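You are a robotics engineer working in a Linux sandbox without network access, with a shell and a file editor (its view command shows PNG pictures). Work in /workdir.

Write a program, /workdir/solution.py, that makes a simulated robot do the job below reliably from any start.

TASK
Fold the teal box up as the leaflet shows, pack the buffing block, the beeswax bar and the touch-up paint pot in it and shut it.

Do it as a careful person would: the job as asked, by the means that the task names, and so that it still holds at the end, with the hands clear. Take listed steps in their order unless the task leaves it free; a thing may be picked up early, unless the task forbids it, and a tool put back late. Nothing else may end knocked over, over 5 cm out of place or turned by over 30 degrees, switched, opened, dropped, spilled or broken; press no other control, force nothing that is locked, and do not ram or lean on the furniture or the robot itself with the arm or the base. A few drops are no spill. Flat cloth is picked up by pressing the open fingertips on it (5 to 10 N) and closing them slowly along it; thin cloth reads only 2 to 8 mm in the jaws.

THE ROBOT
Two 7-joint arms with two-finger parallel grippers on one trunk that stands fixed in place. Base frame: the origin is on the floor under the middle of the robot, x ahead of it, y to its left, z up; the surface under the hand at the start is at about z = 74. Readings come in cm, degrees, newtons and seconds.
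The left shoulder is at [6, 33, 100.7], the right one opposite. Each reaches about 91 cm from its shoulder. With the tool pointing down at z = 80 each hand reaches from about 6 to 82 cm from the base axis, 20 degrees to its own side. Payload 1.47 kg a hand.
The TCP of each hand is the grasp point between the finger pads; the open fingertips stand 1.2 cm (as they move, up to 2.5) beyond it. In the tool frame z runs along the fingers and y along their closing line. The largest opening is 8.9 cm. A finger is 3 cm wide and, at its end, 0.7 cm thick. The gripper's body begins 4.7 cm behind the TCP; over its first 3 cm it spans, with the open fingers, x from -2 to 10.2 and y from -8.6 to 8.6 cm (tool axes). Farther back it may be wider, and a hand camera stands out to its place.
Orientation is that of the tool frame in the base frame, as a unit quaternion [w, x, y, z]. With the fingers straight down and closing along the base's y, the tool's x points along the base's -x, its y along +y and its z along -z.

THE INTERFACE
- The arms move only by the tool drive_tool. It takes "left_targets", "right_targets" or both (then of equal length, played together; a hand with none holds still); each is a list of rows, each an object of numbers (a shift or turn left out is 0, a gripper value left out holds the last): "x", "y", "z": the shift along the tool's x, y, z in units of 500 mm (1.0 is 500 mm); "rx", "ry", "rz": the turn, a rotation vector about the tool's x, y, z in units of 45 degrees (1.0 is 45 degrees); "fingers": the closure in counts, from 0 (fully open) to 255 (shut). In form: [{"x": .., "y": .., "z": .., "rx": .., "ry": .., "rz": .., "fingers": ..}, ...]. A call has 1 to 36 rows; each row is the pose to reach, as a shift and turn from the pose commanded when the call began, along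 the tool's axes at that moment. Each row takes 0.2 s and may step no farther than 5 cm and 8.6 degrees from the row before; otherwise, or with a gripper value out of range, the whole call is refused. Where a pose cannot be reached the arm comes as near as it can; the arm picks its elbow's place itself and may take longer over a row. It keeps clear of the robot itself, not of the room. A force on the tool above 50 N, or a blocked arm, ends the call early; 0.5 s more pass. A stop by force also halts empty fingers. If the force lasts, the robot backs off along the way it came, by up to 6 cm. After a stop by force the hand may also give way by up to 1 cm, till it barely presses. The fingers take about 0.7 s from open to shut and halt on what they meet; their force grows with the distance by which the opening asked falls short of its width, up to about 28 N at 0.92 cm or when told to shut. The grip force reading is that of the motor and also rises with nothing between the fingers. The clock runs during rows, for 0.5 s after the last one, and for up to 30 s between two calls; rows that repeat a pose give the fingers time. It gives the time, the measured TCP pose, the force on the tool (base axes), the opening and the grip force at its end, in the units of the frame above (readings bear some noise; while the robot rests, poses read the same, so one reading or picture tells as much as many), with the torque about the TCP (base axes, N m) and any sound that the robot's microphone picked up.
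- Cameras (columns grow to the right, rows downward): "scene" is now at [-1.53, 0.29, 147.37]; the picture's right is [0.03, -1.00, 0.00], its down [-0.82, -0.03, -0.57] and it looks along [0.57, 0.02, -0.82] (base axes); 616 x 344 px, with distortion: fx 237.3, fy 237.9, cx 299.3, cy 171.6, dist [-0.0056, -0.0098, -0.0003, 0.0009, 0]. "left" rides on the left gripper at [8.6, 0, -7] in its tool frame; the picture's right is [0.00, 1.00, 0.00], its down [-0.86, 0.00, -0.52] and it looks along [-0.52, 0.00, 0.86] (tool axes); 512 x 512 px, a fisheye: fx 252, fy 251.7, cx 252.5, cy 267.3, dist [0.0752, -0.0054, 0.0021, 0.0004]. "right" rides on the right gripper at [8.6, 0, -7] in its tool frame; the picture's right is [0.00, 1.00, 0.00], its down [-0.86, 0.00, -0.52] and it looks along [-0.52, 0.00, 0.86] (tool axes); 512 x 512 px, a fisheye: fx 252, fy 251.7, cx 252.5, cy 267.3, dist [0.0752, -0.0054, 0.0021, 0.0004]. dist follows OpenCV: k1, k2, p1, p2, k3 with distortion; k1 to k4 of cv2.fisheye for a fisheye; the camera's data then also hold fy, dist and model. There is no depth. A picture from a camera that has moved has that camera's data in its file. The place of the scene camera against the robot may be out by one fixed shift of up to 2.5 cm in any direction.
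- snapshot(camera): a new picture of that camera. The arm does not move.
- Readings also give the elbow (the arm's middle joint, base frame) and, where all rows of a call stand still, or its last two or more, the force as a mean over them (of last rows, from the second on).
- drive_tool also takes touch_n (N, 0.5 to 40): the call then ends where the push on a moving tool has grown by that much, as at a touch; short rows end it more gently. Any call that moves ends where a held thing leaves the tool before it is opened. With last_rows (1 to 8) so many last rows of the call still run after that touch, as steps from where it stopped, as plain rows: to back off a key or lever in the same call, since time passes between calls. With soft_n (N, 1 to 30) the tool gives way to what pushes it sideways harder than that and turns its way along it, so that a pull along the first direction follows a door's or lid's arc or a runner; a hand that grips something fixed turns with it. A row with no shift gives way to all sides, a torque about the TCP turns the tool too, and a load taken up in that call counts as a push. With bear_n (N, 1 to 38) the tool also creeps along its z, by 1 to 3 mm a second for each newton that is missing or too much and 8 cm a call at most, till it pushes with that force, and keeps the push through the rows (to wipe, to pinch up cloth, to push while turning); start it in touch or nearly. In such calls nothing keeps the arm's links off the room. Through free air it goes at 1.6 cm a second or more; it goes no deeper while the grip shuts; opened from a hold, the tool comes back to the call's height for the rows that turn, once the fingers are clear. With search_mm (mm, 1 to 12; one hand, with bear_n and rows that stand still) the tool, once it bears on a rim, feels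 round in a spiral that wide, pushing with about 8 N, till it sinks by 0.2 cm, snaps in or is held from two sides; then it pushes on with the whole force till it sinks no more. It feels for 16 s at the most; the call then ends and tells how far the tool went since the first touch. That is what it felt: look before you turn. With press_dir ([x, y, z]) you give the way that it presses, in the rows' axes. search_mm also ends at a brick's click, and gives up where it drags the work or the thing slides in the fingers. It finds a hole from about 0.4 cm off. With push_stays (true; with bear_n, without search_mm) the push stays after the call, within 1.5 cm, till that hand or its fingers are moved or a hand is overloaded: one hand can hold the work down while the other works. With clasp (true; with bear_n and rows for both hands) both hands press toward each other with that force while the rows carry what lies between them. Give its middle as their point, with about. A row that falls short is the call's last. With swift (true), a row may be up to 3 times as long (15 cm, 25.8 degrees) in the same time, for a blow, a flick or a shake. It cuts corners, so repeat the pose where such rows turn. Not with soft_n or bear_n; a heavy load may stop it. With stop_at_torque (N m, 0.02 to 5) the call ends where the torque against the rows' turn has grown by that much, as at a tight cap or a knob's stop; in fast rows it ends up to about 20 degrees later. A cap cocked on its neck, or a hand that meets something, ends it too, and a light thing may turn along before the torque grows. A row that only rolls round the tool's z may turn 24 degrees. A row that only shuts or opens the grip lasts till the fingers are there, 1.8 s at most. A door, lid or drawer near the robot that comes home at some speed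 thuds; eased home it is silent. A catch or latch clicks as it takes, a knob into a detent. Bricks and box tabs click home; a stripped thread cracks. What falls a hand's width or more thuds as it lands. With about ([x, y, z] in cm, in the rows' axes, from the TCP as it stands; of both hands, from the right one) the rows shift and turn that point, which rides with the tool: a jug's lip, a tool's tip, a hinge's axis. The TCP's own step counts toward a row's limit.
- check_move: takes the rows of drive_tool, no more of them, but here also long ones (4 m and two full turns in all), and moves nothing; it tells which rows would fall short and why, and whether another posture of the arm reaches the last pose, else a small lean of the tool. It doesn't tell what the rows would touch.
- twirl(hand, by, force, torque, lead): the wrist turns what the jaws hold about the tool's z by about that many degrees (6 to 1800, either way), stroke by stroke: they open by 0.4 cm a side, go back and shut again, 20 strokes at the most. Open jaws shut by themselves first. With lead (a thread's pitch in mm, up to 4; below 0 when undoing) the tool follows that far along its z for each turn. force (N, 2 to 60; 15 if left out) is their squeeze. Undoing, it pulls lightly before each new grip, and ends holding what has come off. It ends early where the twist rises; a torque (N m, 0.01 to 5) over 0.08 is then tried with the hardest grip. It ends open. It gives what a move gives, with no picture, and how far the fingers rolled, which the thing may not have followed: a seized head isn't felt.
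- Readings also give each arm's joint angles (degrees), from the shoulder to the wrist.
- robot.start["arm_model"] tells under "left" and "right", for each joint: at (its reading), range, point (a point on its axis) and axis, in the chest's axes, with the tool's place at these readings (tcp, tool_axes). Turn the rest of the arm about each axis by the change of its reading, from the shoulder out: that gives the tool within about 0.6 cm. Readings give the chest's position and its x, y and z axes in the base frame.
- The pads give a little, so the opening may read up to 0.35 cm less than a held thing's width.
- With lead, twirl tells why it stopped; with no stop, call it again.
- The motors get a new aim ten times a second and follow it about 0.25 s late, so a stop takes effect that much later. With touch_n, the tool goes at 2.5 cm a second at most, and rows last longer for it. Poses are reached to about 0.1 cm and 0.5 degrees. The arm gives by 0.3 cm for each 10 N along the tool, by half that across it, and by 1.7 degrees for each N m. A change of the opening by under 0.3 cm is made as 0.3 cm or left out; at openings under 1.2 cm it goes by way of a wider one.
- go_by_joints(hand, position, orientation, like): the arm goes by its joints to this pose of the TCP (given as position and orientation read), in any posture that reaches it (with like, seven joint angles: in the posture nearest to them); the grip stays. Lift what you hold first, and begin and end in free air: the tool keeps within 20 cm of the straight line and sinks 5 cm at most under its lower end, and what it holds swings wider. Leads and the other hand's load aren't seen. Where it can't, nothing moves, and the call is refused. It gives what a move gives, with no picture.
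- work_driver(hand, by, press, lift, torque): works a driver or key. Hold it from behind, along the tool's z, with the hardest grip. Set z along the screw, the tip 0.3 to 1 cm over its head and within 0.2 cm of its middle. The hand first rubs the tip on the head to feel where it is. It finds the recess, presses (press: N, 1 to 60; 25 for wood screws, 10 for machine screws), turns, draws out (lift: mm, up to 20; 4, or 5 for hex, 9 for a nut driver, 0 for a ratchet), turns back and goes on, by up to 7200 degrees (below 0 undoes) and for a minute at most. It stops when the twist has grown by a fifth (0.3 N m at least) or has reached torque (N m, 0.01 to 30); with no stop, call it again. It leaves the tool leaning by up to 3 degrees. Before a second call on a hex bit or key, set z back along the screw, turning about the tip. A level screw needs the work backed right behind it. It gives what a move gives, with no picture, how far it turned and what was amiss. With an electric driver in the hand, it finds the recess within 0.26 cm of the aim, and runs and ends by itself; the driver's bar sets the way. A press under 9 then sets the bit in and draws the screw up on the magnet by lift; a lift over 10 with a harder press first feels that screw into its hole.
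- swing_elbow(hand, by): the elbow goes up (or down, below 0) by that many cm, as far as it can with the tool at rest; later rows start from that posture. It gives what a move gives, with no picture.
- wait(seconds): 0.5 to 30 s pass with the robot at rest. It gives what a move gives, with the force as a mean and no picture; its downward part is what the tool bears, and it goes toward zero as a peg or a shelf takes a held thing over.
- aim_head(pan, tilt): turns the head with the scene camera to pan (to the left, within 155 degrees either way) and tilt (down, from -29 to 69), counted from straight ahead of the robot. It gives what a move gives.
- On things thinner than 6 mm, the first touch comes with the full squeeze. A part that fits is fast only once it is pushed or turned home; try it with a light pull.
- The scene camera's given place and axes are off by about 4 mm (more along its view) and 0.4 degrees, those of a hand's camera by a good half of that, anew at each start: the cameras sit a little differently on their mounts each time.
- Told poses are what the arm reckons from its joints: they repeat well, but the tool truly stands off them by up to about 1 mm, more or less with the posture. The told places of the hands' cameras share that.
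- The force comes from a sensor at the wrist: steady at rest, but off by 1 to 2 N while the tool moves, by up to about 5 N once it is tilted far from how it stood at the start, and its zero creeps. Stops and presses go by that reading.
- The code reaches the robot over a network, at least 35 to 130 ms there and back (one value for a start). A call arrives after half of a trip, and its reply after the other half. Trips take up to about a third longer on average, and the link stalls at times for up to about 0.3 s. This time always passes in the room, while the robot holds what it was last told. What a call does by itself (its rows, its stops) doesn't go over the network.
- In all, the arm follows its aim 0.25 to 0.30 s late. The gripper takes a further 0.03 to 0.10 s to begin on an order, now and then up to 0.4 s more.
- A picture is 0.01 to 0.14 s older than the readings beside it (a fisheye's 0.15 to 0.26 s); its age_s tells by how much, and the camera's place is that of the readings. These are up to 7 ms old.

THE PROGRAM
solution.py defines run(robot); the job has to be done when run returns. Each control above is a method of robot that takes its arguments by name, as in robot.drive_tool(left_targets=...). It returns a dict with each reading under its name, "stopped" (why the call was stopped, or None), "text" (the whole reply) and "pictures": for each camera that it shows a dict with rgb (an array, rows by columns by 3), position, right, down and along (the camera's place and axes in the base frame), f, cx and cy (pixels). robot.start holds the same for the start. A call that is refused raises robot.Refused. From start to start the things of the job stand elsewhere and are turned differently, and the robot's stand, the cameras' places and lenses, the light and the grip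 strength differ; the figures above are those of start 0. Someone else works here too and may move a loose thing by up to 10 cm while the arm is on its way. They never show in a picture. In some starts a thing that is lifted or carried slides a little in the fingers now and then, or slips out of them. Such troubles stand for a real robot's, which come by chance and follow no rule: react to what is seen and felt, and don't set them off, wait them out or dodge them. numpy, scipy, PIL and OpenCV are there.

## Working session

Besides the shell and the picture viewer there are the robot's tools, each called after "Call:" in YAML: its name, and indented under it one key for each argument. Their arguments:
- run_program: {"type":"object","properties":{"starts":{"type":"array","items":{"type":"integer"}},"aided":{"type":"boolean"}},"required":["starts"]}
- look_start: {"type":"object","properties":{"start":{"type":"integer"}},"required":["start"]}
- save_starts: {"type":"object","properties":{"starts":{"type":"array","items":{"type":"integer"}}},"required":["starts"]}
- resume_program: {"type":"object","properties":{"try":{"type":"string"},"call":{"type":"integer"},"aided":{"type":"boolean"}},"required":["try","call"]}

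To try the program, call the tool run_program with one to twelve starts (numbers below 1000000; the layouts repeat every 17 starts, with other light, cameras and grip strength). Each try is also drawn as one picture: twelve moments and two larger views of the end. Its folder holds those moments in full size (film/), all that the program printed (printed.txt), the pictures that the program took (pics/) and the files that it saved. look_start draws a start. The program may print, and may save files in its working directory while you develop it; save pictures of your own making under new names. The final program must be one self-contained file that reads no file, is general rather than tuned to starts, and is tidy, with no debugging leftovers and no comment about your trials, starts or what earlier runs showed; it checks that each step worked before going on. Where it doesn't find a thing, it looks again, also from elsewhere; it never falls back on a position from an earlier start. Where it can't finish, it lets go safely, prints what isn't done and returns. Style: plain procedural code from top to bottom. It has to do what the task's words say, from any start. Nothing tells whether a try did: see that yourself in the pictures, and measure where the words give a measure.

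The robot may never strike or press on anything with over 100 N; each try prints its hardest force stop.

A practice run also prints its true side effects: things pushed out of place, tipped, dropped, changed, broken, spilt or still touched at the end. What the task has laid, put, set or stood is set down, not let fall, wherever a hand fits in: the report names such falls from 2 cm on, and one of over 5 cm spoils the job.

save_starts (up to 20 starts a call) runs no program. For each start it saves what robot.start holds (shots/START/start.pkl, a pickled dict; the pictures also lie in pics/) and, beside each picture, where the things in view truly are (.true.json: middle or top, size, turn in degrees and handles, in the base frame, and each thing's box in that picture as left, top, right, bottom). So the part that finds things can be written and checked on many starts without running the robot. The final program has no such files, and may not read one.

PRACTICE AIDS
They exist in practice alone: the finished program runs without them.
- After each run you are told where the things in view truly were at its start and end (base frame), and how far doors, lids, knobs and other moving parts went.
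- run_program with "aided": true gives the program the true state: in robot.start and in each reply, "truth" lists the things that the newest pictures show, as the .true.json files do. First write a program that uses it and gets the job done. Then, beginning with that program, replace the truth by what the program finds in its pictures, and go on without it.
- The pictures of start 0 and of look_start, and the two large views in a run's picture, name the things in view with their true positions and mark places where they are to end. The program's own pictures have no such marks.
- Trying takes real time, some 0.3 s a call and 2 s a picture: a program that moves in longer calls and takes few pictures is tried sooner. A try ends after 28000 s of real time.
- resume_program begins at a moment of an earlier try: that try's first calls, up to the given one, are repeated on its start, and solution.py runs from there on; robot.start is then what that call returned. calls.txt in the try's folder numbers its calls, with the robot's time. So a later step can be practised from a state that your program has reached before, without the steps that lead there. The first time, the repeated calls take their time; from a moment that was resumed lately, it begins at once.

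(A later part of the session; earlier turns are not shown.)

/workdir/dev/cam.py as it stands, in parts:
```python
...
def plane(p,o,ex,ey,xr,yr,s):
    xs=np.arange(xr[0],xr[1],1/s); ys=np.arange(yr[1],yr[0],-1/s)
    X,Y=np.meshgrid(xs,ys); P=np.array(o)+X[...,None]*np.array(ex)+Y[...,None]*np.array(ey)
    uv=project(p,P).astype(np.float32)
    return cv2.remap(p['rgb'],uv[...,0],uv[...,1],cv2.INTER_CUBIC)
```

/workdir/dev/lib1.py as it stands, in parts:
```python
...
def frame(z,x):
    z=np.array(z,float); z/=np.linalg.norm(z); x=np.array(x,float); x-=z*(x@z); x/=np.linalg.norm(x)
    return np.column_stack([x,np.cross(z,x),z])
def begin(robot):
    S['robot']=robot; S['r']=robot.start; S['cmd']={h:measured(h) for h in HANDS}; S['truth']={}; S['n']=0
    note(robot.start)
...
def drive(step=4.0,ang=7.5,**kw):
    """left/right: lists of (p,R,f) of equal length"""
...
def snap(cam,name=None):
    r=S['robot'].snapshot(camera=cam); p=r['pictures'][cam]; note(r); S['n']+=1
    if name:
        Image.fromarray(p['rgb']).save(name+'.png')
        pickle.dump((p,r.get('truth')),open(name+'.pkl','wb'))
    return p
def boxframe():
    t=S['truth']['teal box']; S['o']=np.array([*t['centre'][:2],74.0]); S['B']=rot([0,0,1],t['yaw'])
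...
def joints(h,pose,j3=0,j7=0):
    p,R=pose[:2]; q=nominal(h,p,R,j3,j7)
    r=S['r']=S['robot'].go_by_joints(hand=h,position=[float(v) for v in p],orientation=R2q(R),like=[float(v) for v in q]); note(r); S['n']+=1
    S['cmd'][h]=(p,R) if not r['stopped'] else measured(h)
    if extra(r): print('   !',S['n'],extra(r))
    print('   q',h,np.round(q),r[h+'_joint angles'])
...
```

View /workdir/pics/a.png

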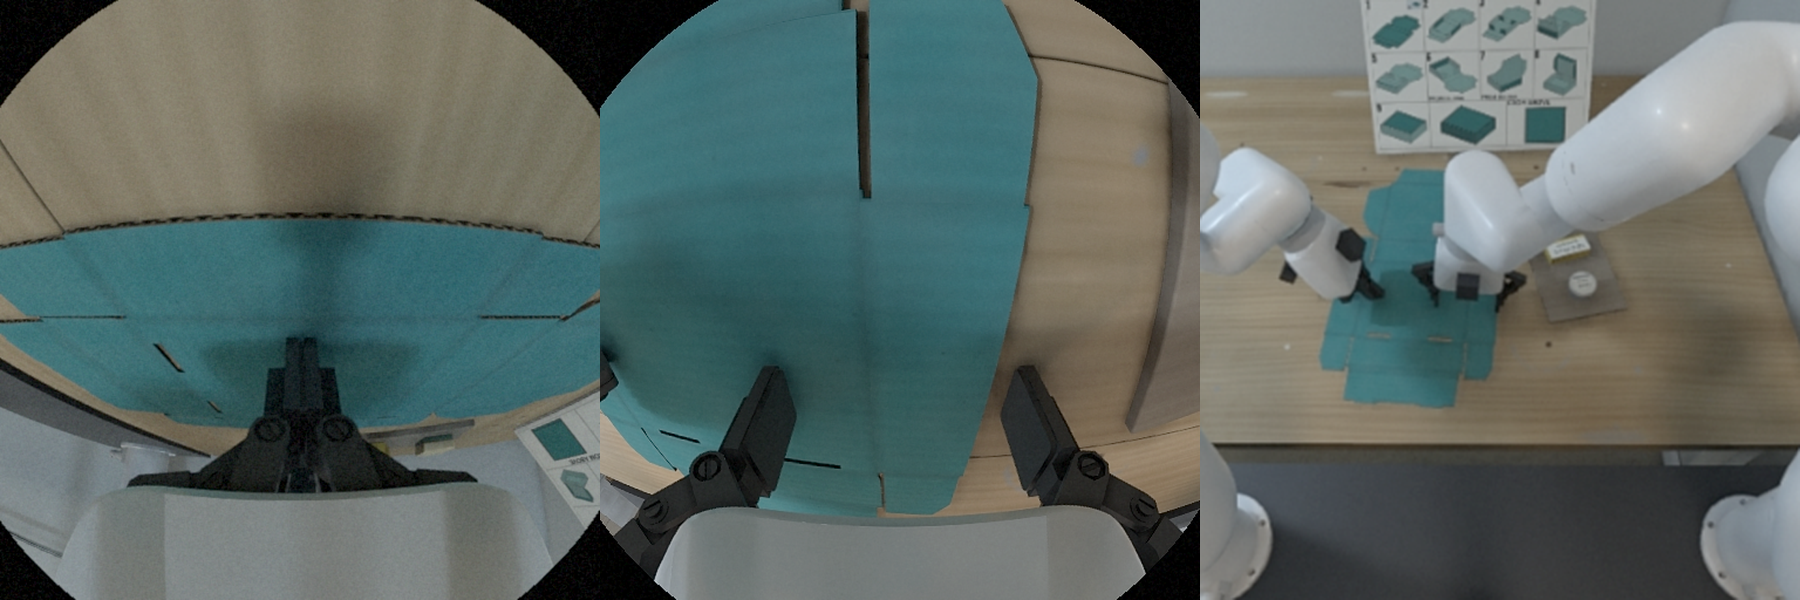

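```bash
cd /workdir; ls; echo ------; cat dev/lib1.py; echo -----; cat dev/e.py; cat dev/mk.sh; cat dev/kin.py
```

```text
dev
pics
runs
shots
solution.py
start0
------
import numpy as np, json, pickle
from scipy.spatial.transform import Rotation as Rot
from PIL import Image
np.set_printoptions(precision=2,suppress=True,linewidth=200)
S = {}
def print(*a):
    with open('log.txt','a') as f: f.write(' '.join(str(x) for x in a)+'\n')
HANDS=('left','right')
def q2R(q): return Rot.from_quat([q[1],q[2],q[3],q[0]]).as_matrix()
def R2q(R):
    q=Rot.from_matrix(R).as_quat(); return [float(q[3]),float(q[0]),float(q[1]),float(q[2])]
def rot(axis,deg):
    a=np.array(axis,float); return Rot.from_rotvec(a/np.linalg.norm(a)*np.radians(deg)).as_matrix()
def measured(h):
    r=S['r']; return np.array(r[h+'_position'],float), q2R(r[h+'_orientation'])
def frame(z,x):
    z=np.array(z,float); z/=np.linalg.norm(z); x=np.array(x,float); x-=z*(x@z); x/=np.linalg.norm(x)
    return np.column_stack([x,np.cross(z,x),z])
def begin(robot):
    S['robot']=robot; S['r']=robot.start; S['cmd']={h:measured(h) for h in HANDS}; S['truth']={}; S['n']=0
    note(robot.start)
def note(r):
    for t in r.get('truth') or []: S['truth'][t['name'].replace('teal box ','')]=t
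def drive(step=4.0,ang=7.5,**kw):
    """left/right: lists of (p,R,f) of equal length"""
    paths={h:kw.pop(h) for h in HANDS if h in kw}
    n=len(next(iter(paths.values())))
    dense={h:[] for h in paths}; prev={h:S['cmd'][h] for h in paths}
    for i in range(n):
        k=1; seg={}
        for h in paths:
            p,R,f=paths[h][i]; p=np.array(p,float); p0,R0=prev[h]
            rv=Rot.from_matrix(R0.T@R).as_rotvec()
            k=max(k,int(np.ceil(max(np.linalg.norm(p-p0)/step,np.degrees(np.linalg.norm(rv))/ang)-1e-6)))
            seg[h]=(p0,R0,p,rv,f); prev[h]=(p,R)
        for h,(p0,R0,p,rv,f) in seg.items():
            dense[h]+=[(p0+(p-p0)*j/k,R0@Rot.from_rotvec(rv*j/k).as_matrix(),f) for j in range(1,k+1)]
    N=len(next(iter(dense.values())))
    for a in range(0,N,36):
        args={}
        for h in dense:
            p0,R0=S['cmd'][h]; rows=[]
            for p,R,f in dense[h][a:a+36]:
                d=R0.T@(p-p0)/50; b=Rot.from_matrix(R0.T@R).as_rotvec(degrees=True)/45
                row=dict(zip(('x','y','z','rx','ry','rz'),map(float,[*d,*b])))
                if f is not None: row['fingers']=float(f)
                rows.append(row)
            args[h+'_targets']=rows
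        r=S['r']=S['robot'].drive_tool(**args,**kw); note(r); S['n']+=1
        for h in dense: S['cmd'][h]=dense[h][a:a+36][-1][:2]
        if r['stopped'] or 'bear_n' in kw or 'soft_n' in kw:
            for h in (HANDS if r['stopped'] and 'touch_n' not in kw else dense): S['cmd'][h]=measured(h)
        if extra(r): print('   !',S['n'],extra(r))
        if r['stopped']: break
    return r
def extra(r):
    return ' | '.join(l for l in r['text'].split('\n') if 'as much as was asked' not in l and not l.startswith(('time','left_','right_','chest','head','left joints','right joints','stops so far')))
def snap(cam,name=None):
    r=S['robot'].snapshot(camera=cam); p=r['pictures'][cam]; note(r); S['n']+=1
    if name:
        Image.fromarray(p['rgb']).save(name+'.png')
        pickle.dump((p,r.get('truth')),open(name+'.pkl','wb'))
    return p
def boxframe():
    t=S['truth']['teal box']; S['o']=np.array([*t['centre'][:2],74.0]); S['B']=rot([0,0,1],t['yaw'])
def W(p): return S['o']+S['B']@np.array(p,float)
def V(v): return S['B']@np.array(v,float)
def tip(p,z,x,f=255,off=(0,0,2.5)):
    R=frame(V(z),V(x)); return (W(p)-R@np.array(off,float),R,f)
SH={'left side':'LS','right side':'RS','left front ear':'LF','right front ear':'RF','left back ear':'LB','right back ear':'RB','front wall':'FW','wall top':'WT','inner wall':'IW','back wall':'BW','lid':'LID','left lid wing':'LW','right lid wing':'RW','lid flap':'FL'}
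def show(tag,*hs):
    T=S['truth']; s=f'{S["n"]:3d} {tag:10s} '+' '.join(f'{v}={T[k]["now"]:.0f}' for k,v in SH.items() if k in T and abs(T[k]['now'])>0.4)
    b=T.get('teal box')
    if b:
        d=S['B'].T@(np.array(b['centre'])-S['o'])
        s+=f' box={d[0]:.1f},{d[1]:.1f},{d[2]:.1f},{b["yaw"]:.0f},t{b["tilt"]}'
    for h in hs:
        p,R=measured(h); s+=f' {h[0]}:tip={S["B"].T@(p+2.5*R[:,2]-S["o"])} F={S["B"].T@np.array(S["r"][h+"_wrist_force"])} o={S["r"][h+"_opening"]}'
    print(s)
def nominal(h,p,R,j3=0,j7=0):
    s=1 if h=='right' else -1
    w=p-R[:,2]*24.7
    a=np.degrees(np.arctan2(w[1]+33*s,w[0]-6))*s
    best=None
    for q7 in (j7,j7+100,j7-100):
        q0=np.array([a-j3,20,j3,110,0,45,q7])
        q,e=ik(h,p,R,q0,pull=lambda q:np.array([0,0,(j3-q[2])*.5,0,0,0,0]))
        c=e*1e4+abs(q[2]-j3)+abs(q[4])*.3+abs(q[6]-j7)*.1
        if best is None or c<best[0]: best=(c,q)
    return best[1]
def joints(h,pose,j3=0,j7=0):
    p,R=pose[:2]; q=nominal(h,p,R,j3,j7)
    r=S['r']=S['robot'].go_by_joints(hand=h,position=[float(v) for v in p],orientation=R2q(R),like=[float(v) for v in q]); note(r); S['n']+=1
    S['cmd'][h]=(p,R) if not r['stopped'] else measured(h)
    if extra(r): print('   !',S['n'],extra(r))
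    print('   q',h,np.round(q),r[h+'_joint angles'])
def here(h): return (*S['cmd'][h],None)
def shifted(h,d): return (S['cmd'][h][0]+V(d),S['cmd'][h][1],None)
def tooldir(h,v): return [float(x) for x in S['cmd'][h][1].T@V(v)]
def ang(n): return S['truth'][{v:k for k,v in SH.items()}[n]]['now']
def tp(h):
    p,R=measured(h); return S['B'].T@(p+2.5*R[:,2]-S['o'])
def force(h): return S['B'].T@np.array(S['r'][h+'_wrist_force'])
-----
def run(robot):
    begin(robot); boxframe()
    D=[0,0,-1]
    a=np.radians(31)
    L=frame([0,-np.cos(a),np.sin(a)],[0,0,1])
    joints('right',(np.array([48,-10,95.]),frame(D,[1,0,0])))
    joints('left',(np.array([48,18,100.]),L))
    k=0
    for x in ([1,0,0],[0,-1,0]):
        for f in (0,255):
            drive(right=[(np.array([48,-10,95.]),frame(D,x),f)]*6)
            snap('left',f'h{k}'); k+=1
#!/bin/bash
cd /workdir; cat dev/kin.py dev/lib1.py "$@" > solution.py
import numpy as np
from scipy.spatial.transform import Rotation as Rot
LO=np.array([-175,-116,-175,-3,-175,-95,-175.]); HI=np.array([175,118,175,181,175,178,175.])
def chain(h):
    s=1 if h=='right' else -1
    P=np.array([[6,0,0],[6,0,0],[6,0,29.3],[11.25,0,29.3],[3.5,0,63.55],[3.5,0,63.55],[-4.1,0,73.25],[-4.1,0,88.23]])+[0,-33*s,100.7]
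    A=np.array([[0,0,s],[0,1,0]]*3+[[0,0,s]],float)
    return P,A
def rod(a,t):
    K=np.array([[0,-a[2],a[1]],[a[2],0,-a[0]],[-a[1],a[0],0]]); return np.eye(3)+np.sin(t)*K+(1-np.cos(t))*K@K
CH={h:chain(h) for h in ('left','right')}
def fk(h,q):
    P0,A0=CH[h]; R=np.eye(3); P=[P0[0]]; A=[]
    for j in range(7):
        A.append(R@A0[j]); R=R@rod(A0[j],np.radians(q[j])); P.append(P[-1]+R@(P0[j+1]-P0[j]))
    return np.array(P),np.array(A),R@np.diag([-1,-1,1.])
def ik(h,p,R,q,it=60,pull=None):
    q=np.array(q,float)
    for i in range(it):
        P,A,T=fk(h,q)
        e=np.r_[(p-P[7])/30,Rot.from_matrix(R@T.T).as_rotvec()]
        J=np.vstack([np.cross(A,P[7]-P[:7]).T/30,A.T])
        Ji=J.T@np.linalg.inv(J@J.T+1e-4*np.eye(6))
        d=np.degrees(Ji@e)
        if pull is not None and i<it-8: d+=(np.eye(7)-Ji@J)@pull(q)
        elif np.linalg.norm(e)<1e-4: break
        q=np.clip(q+d*min(1,20/np.abs(d).max()),LO,HI)
    return q,np.linalg.norm(e)
def sols(h,p,R,n=40,seed=0):
    rng=np.random.default_rng(seed); out=[]
    for k in range(n):
        q0=np.array([rng.uniform(-60,120),rng.uniform(-30,60),rng.uniform(-90,90),rng.uniform(60,140),rng.uniform(-90,90),rng.uniform(20,110),rng.uniform(-150,150)])
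        q,e=ik(h,p,R,q0)
        if e<1e-3: out.append(q)
    return out
```

View /workdir/start0/pics/000_scene.png

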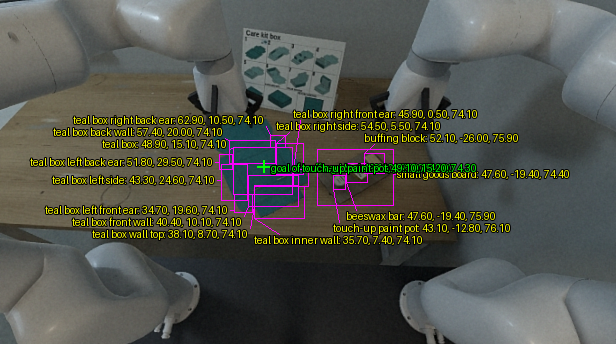

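Call:
run_program:
  starts: [10]
  aided: true

```text
start 10: the program crashed; ended at 5 s after 2 calls; force stops 0; side effects: none; picture: runs/017_start10/film.png
truly, at the start (base frame, cm): teal box middle [42.3, 11.4, 74.1], turned -94.0 degrees; buffing block middle [59.4, -12.2, 75.9], turned 97.0 degrees; teal box inside top [42.5, 11.4, 74.3], turned -94.0 degrees; beeswax bar middle [51.5, -13.9, 75.9], turned 108.0 degrees; touch-up paint pot middle [43.7, -15.5, 76.1], turned 102.0 degrees; teal box left back ear middle [52.8, 21.8, 74.1], turned to 0.0 degrees (shut 90.0, open 0.0); teal box left side middle [43.1, 22.4, 74.1], turned to 0.0 degrees (shut 90.0, open 0.0); teal box back wall middle [52.1, 10.7, 74.1], turned to -0.0 degrees (shut 90.0, open 0.0); teal box left lid wing middle [62.4, 20.1, 74.1], turned to 0.0 degrees (shut 90.0, open 0.0); teal box left front ear middle [33.1, 23.1, 74.1], turned to -0.0 degrees (shut 90.0, open 0.0); teal box lid middle [61.4, 10.1, 74.1], turned to 0.0 degrees (shut 90.0, open 0.0); teal box front wall middle [32.5, 12.1, 74.1], turned to -0.0 degrees (shut 90.0, open 0.0); small goods board middle [51.5, -13.9, 74.4], turned 102.0 degrees; teal box wall top middle [29.8, 12.2, 74.1], turned to -0.0 degrees (shut 90.0, open 0.0); teal box right back ear middle [51.3, -0.3, 74.1], turned to 0.0 degrees (shut 90.0, open 0.0); teal box right side middle [41.6, 0.4, 74.1], turned to 0.0 degrees (shut 90.0, open 0.0)
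truly, at the end (base frame, cm): teal box middle [42.3, 11.4, 74.1], turned -94.0 degrees; buffing block middle [59.4, -12.2, 75.9], turned 97.0 degrees; teal box inside top [42.5, 11.4, 74.3], turned -94.0 degrees; beeswax bar middle [51.5, -13.9, 75.9], turned 108.0 degrees; touch-up paint pot middle [43.7, -15.5, 76.1], turned 102.0 degrees; small goods board middle [51.5, -13.9, 74.4], turned 102.0 degrees; teal box right back ear middle [51.3, -0.3, 74.1], turned to 0.0 degrees (shut 90.0, open 0.0); teal box right side middle [41.6, 0.4, 74.1], turned to 0.0 degrees (shut 90.0, open 0.0); teal box left back ear middle [52.8, 21.8, 74.1], turned to 0.0 degrees (shut 90.0, open 0.0); teal box left side middle [43.1, 22.4, 74.1], turned to 0.0 degrees (shut 90.0, open 0.0); teal box right lid wing middle [61.1, 0.1, 74.1], turned to 0.0 degrees (shut 90.0, open 0.0); teal box back wall middle [52.1, 10.7, 74.1], turned to -0.0 degrees (shut 90.0, open 0.0); teal box left lid wing middle [62.4, 20.1, 74.1], turned to 0.0 degrees (shut 90.0, open 0.0); teal box right front ear middle [31.6, 1.0, 74.1], turned to -0.0 degrees (shut 90.0, open 0.0); teal box left front ear middle [33.1, 23.1, 74.1], turned to -0.0 degrees (shut 90.0, open 0.0); teal box lid middle [61.4, 10.1, 74.1], turned to 0.0 degrees (shut 90.0, open 0.0)
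truly, parts that move: teal box left back ear turns from 90 (shut) to 0 (open) degrees: 0 at the start, 0 to 0 on the way, 0 at the end; teal box left side turns from 90 (shut) to 0 (open) degrees: 0 at the start, 0 to 0 on the way, 0 at the end; teal box back wall turns from 90 (shut) to 0 (open) degrees: -0 at the start, -0 to -0 on the way, -0 at the end; teal box left lid wing turns from 90 (shut) to 0 (open) degrees: 0 at the start, 0 to 0 on the way, 0 at the end; teal box left front ear turns from 90 (shut) to 0 (open) degrees: -0 at the start, -0 to -0 on the way, -0 at the end; teal box lid turns from 90 (shut) to 0 (open) degrees: 0 at the start, 0 to 0 on the way, 0 at the end; teal box front wall turns from 90 (shut) to 0 (open) degrees: -0 at the start, -0 to -0 on the way, -0 at the end; teal box wall top turns from 90 (shut) to 0 (open) degrees: -0 at the start, -0 to -0 on the way, -0 at the end
Traceback (most recent call last):
  File "solution.py", line 145, in run
    joints('left',(np.array([48,18,100.]),L))
    ~~~~~~^^^^^^^^^^^^^^^^^^^^^^^^^^^^^^^^^^^
  File "solution.py", line 128, in joints
    r=S['r']=S['robot'].go_by_joints(hand=h,position=[float(v) for v in p],orientation=R2q(R),like=[float(v) for v in q]); note(r); S['n']+=1
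             ~~~~~~~~~~~~~~~~~~~~~~~^^^^^^^^^^^^^^^^^^^^^^^^^^^^^^^^^^^^^^^^^^^^^^^^^^^^^^^^^^^^^^^^^^^^^^^^^^^^^^^^^^^^^
Refused: it found no way there; nothing moved
```

```bash
cd /workdir; cat dev/cam.py dev/mont.py dev/last.sh; ls dev pics runs | head -80
```

```text
import numpy as np, cv2, pickle
def project(p,P):
    P=np.asarray(P,float); d=P-p['position']
    x,y,z=d@p['right'],d@p['down'],d@p['along']; k=p['dist']
    if p['model']=='fisheye':
        r=np.hypot(x,y)+1e-9; t=np.arctan2(r,z); td=t*(1+k[0]*t**2+k[1]*t**4+k[2]*t**6+k[3]*t**8)
        a,b=x/r*td,y/r*td
    else:
        a,b=x/z,y/z; r2=a*a+b*b; s=1+k[0]*r2+k[1]*r2*r2+k[4]*r2**3
        a,b=a*s+2*k[2]*a*b+k[3]*(r2+2*a*a), b*s+k[2]*(r2+2*b*b)+2*k[3]*a*b
    return np.stack([p['cx']+p['f']*a,p['cy']+p['fy']*b],-1)
def plane(p,o,ex,ey,xr,yr,s):
    xs=np.arange(xr[0],xr[1],1/s); ys=np.arange(yr[1],yr[0],-1/s)
    X,Y=np.meshgrid(xs,ys); P=np.array(o)+X[...,None]*np.array(ex)+Y[...,None]*np.array(ey)
    uv=project(p,P).astype(np.float32)
    return cv2.remap(p['rgb'],uv[...,0],uv[...,1],cv2.INTER_CUBIC)
import sys,glob,re,numpy as np
from PIL import Image
# usage: mont.py cols size names...   (names in the last run, or paths)
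d=sorted(glob.glob('/workdir/runs/*/'),key=lambda s:int(re.search(r'runs/(\d+)',s).group(1)))[-1]
cols,size=int(sys.argv[1]),int(sys.argv[2]); ims=[]
for n in sys.argv[3:]:
    im=Image.open(n if '/' in n else d+n+'.png').convert('RGB')
    if im.width==616: im=im.crop((150,20,470,340))
    a=np.array(im).astype(float); a=255*(a/255)**0.7
    ims.append(Image.fromarray(a.astype(np.uint8)).resize((size,size),Image.LANCZOS))
m=Image.new('RGB',(cols*size,-(-len(ims)//cols)*size))
for i,im in enumerate(ims): m.paste(im,(i%cols*size,i//cols*size))
m.save('/workdir/pics/a.png')
#!/bin/bash
cd /workdir; d=$(ls -d runs/*/ | sort -V | tail -1); echo $d; cat ${d}log.txt ${d}printed.txt
dev:
cam.py
e.py
kin.py
last.sh
lib0.py
lib1.py
mk.sh
mont.py

pics:
a.png
b.png
m0.png
m1.png

runs:
002_start10
003_start10
004_start10
005_start10
006_start10
007_start10
008_start10
009_start10
010_start10
011_start10
012_start10
013_start10
014_start10
015_start10
016_start10
017_start10
```

```bash
cd /workdir; cat > dev/e.py <<'EOF'
def run(robot):
    begin(robot); boxframe()
    D=[0,0,-1]
    a=np.radians(45)
    L=frame([0,-np.sin(a),-np.cos(a)],[0,1,0])
    joints('right',(np.array([48,-10,92.]),frame(D,[1,0,0])))
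    joints('left',(np.array([48,22,100.]),frame(D,[0,1,0])),0,90)
    drive(left=[(np.array([48,14,95.]),L,0)])
    k=0
    for x in ([1,0,0],[0,-1,0]):
        for f in (0,255):
            drive(right=[(np.array([48,-10,92.]),frame(D,x),f)]*6)
            snap('left',f'h{k}'); k+=1
EOF
dev/mk.sh dev/e.py
```

```text
(no output)
```

Call:
run_program:
  starts: [10]
  aided: true

```text
start 10: the program ran to its end; ended at 24 s after 11 calls; force stops 0; side effects: none; picture: runs/018_start10/film.png
truly, at the start (base frame, cm): teal box middle [42.3, 11.4, 74.1], turned -94.0 degrees; buffing block middle [59.4, -12.2, 75.9], turned 97.0 degrees; teal box inside top [42.5, 11.4, 74.3], turned -94.0 degrees; beeswax bar middle [51.5, -13.9, 75.9], turned 108.0 degrees; touch-up paint pot middle [43.7, -15.5, 76.1], turned 102.0 degrees; teal box left back ear middle [52.8, 21.8, 74.1], turned to 0.0 degrees (shut 90.0, open 0.0); teal box left side middle [43.1, 22.4, 74.1], turned to 0.0 degrees (shut 90.0, open 0.0); teal box back wall middle [52.1, 10.7, 74.1], turned to -0.0 degrees (shut 90.0, open 0.0); teal box left lid wing middle [62.4, 20.1, 74.1], turned to 0.0 degrees (shut 90.0, open 0.0); teal box left front ear middle [33.1, 23.1, 74.1], turned to -0.0 degrees (shut 90.0, open 0.0); teal box lid middle [61.4, 10.1, 74.1], turned to 0.0 degrees (shut 90.0, open 0.0); teal box front wall middle [32.5, 12.1, 74.1], turned to -0.0 degrees (shut 90.0, open 0.0); small goods board middle [51.5, -13.9, 74.4], turned 102.0 degrees; teal box wall top middle [29.8, 12.2, 74.1], turned to -0.0 degrees (shut 90.0, open 0.0); teal box right back ear middle [51.3, -0.3, 74.1], turned to 0.0 degrees (shut 90.0, open 0.0); teal box right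 side middle [41.6, 0.4, 74.1], turned to 0.0 degrees (shut 90.0, open 0.0)
truly, at the end (base frame, cm): teal box middle [42.3, 11.4, 74.1], turned -94.0 degrees; buffing block middle [59.4, -12.2, 75.9], turned 97.0 degrees; teal box inside top [42.5, 11.4, 74.3], turned -94.0 degrees; beeswax bar middle [51.5, -13.9, 75.9], turned 108.0 degrees; touch-up paint pot middle [43.7, -15.5, 76.1], turned 102.0 degrees; small goods board middle [51.5, -13.9, 74.4], turned 102.0 degrees; teal box right back ear middle [51.3, -0.3, 74.1], turned to 0.0 degrees (shut 90.0, open 0.0); teal box back wall middle [52.1, 10.7, 74.1], turned to -0.0 degrees (shut 90.0, open 0.0); teal box right side middle [41.6, 0.4, 74.1], turned to 0.0 degrees (shut 90.0, open 0.0); teal box left back ear middle [52.8, 21.8, 74.1], turned to 0.0 degrees (shut 90.0, open 0.0); teal box left side middle [43.1, 22.4, 74.1], turned to 0.0 degrees (shut 90.0, open 0.0); teal box right lid wing middle [61.1, 0.1, 74.1], turned to 0.0 degrees (shut 90.0, open 0.0); teal box lid middle [61.4, 10.1, 74.1], turned to 0.0 degrees (shut 90.0, open 0.0); teal box front wall middle [32.5, 12.1, 74.1], turned to -0.0 degrees (shut 90.0, open 0.0); teal box left lid wing middle [62.4, 20.1, 74.1], turned to 0.0 degrees (shut 90.0, open 0.0); teal box right front ear middle [31.6, 1.0, 74.1], turned to -0.0 degrees (shut 90.0, open 0.0)
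truly, parts that move: teal box left back ear turns from 90 (shut) to 0 (open) degrees: 0 at the start, 0 to 0 on the way, 0 at the end; teal box left side turns from 90 (shut) to 0 (open) degrees: 0 at the start, 0 to 0 on the way, 0 at the end; teal box back wall turns from 90 (shut) to 0 (open) degrees: -0 at the start, -0 to -0 on the way, -0 at the end; teal box left lid wing turns from 90 (shut) to 0 (open) degrees: 0 at the start, 0 to 0 on the way, 0 at the end; teal box left front ear turns from 90 (shut) to 0 (open) degrees: -0 at the start, -0 to -0 on the way, -0 at the end; teal box lid turns from 90 (shut) to 0 (open) degrees: 0 at the start, 0 to 0 on the way, 0 at the end; teal box front wall turns from 90 (shut) to 0 (open) degrees: -0 at the start, -0 to -0 on the way, -0 at the end; teal box wall top turns from 90 (shut) to 0 (open) degrees: -0 at the start, -0 to -0 on the way, -0 at the end
```

```bash
cd /workdir; cat > /tmp/h.py <<'EOF'
import sys; sys.path.insert(0,'dev')
from cam import *
from PIL import Image, ImageDraw
ims=[]
for k in range(4):
    p,_=pickle.load(open(f'runs/018_start10/h{k}.pkl','rb'))
    im=plane(p,[48,-10,92],[-1,0,0],[0,0,1],(-12,12),(-4,24),16)
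    im=(255*(im/255.)**0.55).astype(np.uint8)
    I=Image.fromarray(im); d=ImageDraw.Draw(I)
    for z in range(-4,24,2):
        d.line([(0,(24-z)*16),(8,(24-z)*16)],fill='red'); d.text((10,(24-z)*16-5),str(z),fill='yellow')
    for x in range(-12,12,2):
        d.line([((x+12)*16,440),((x+12)*16,448)],fill='red'); d.text(((x+12)*16-3,428),str(x),fill='yellow')
    ims.append(np.array(I))
Image.fromarray(np.vstack([np.hstack(ims[:2]),np.hstack(ims[2:])])).save('pics/a.png')
EOF
python3 /tmp/h.py
```

```text
(no output)
```

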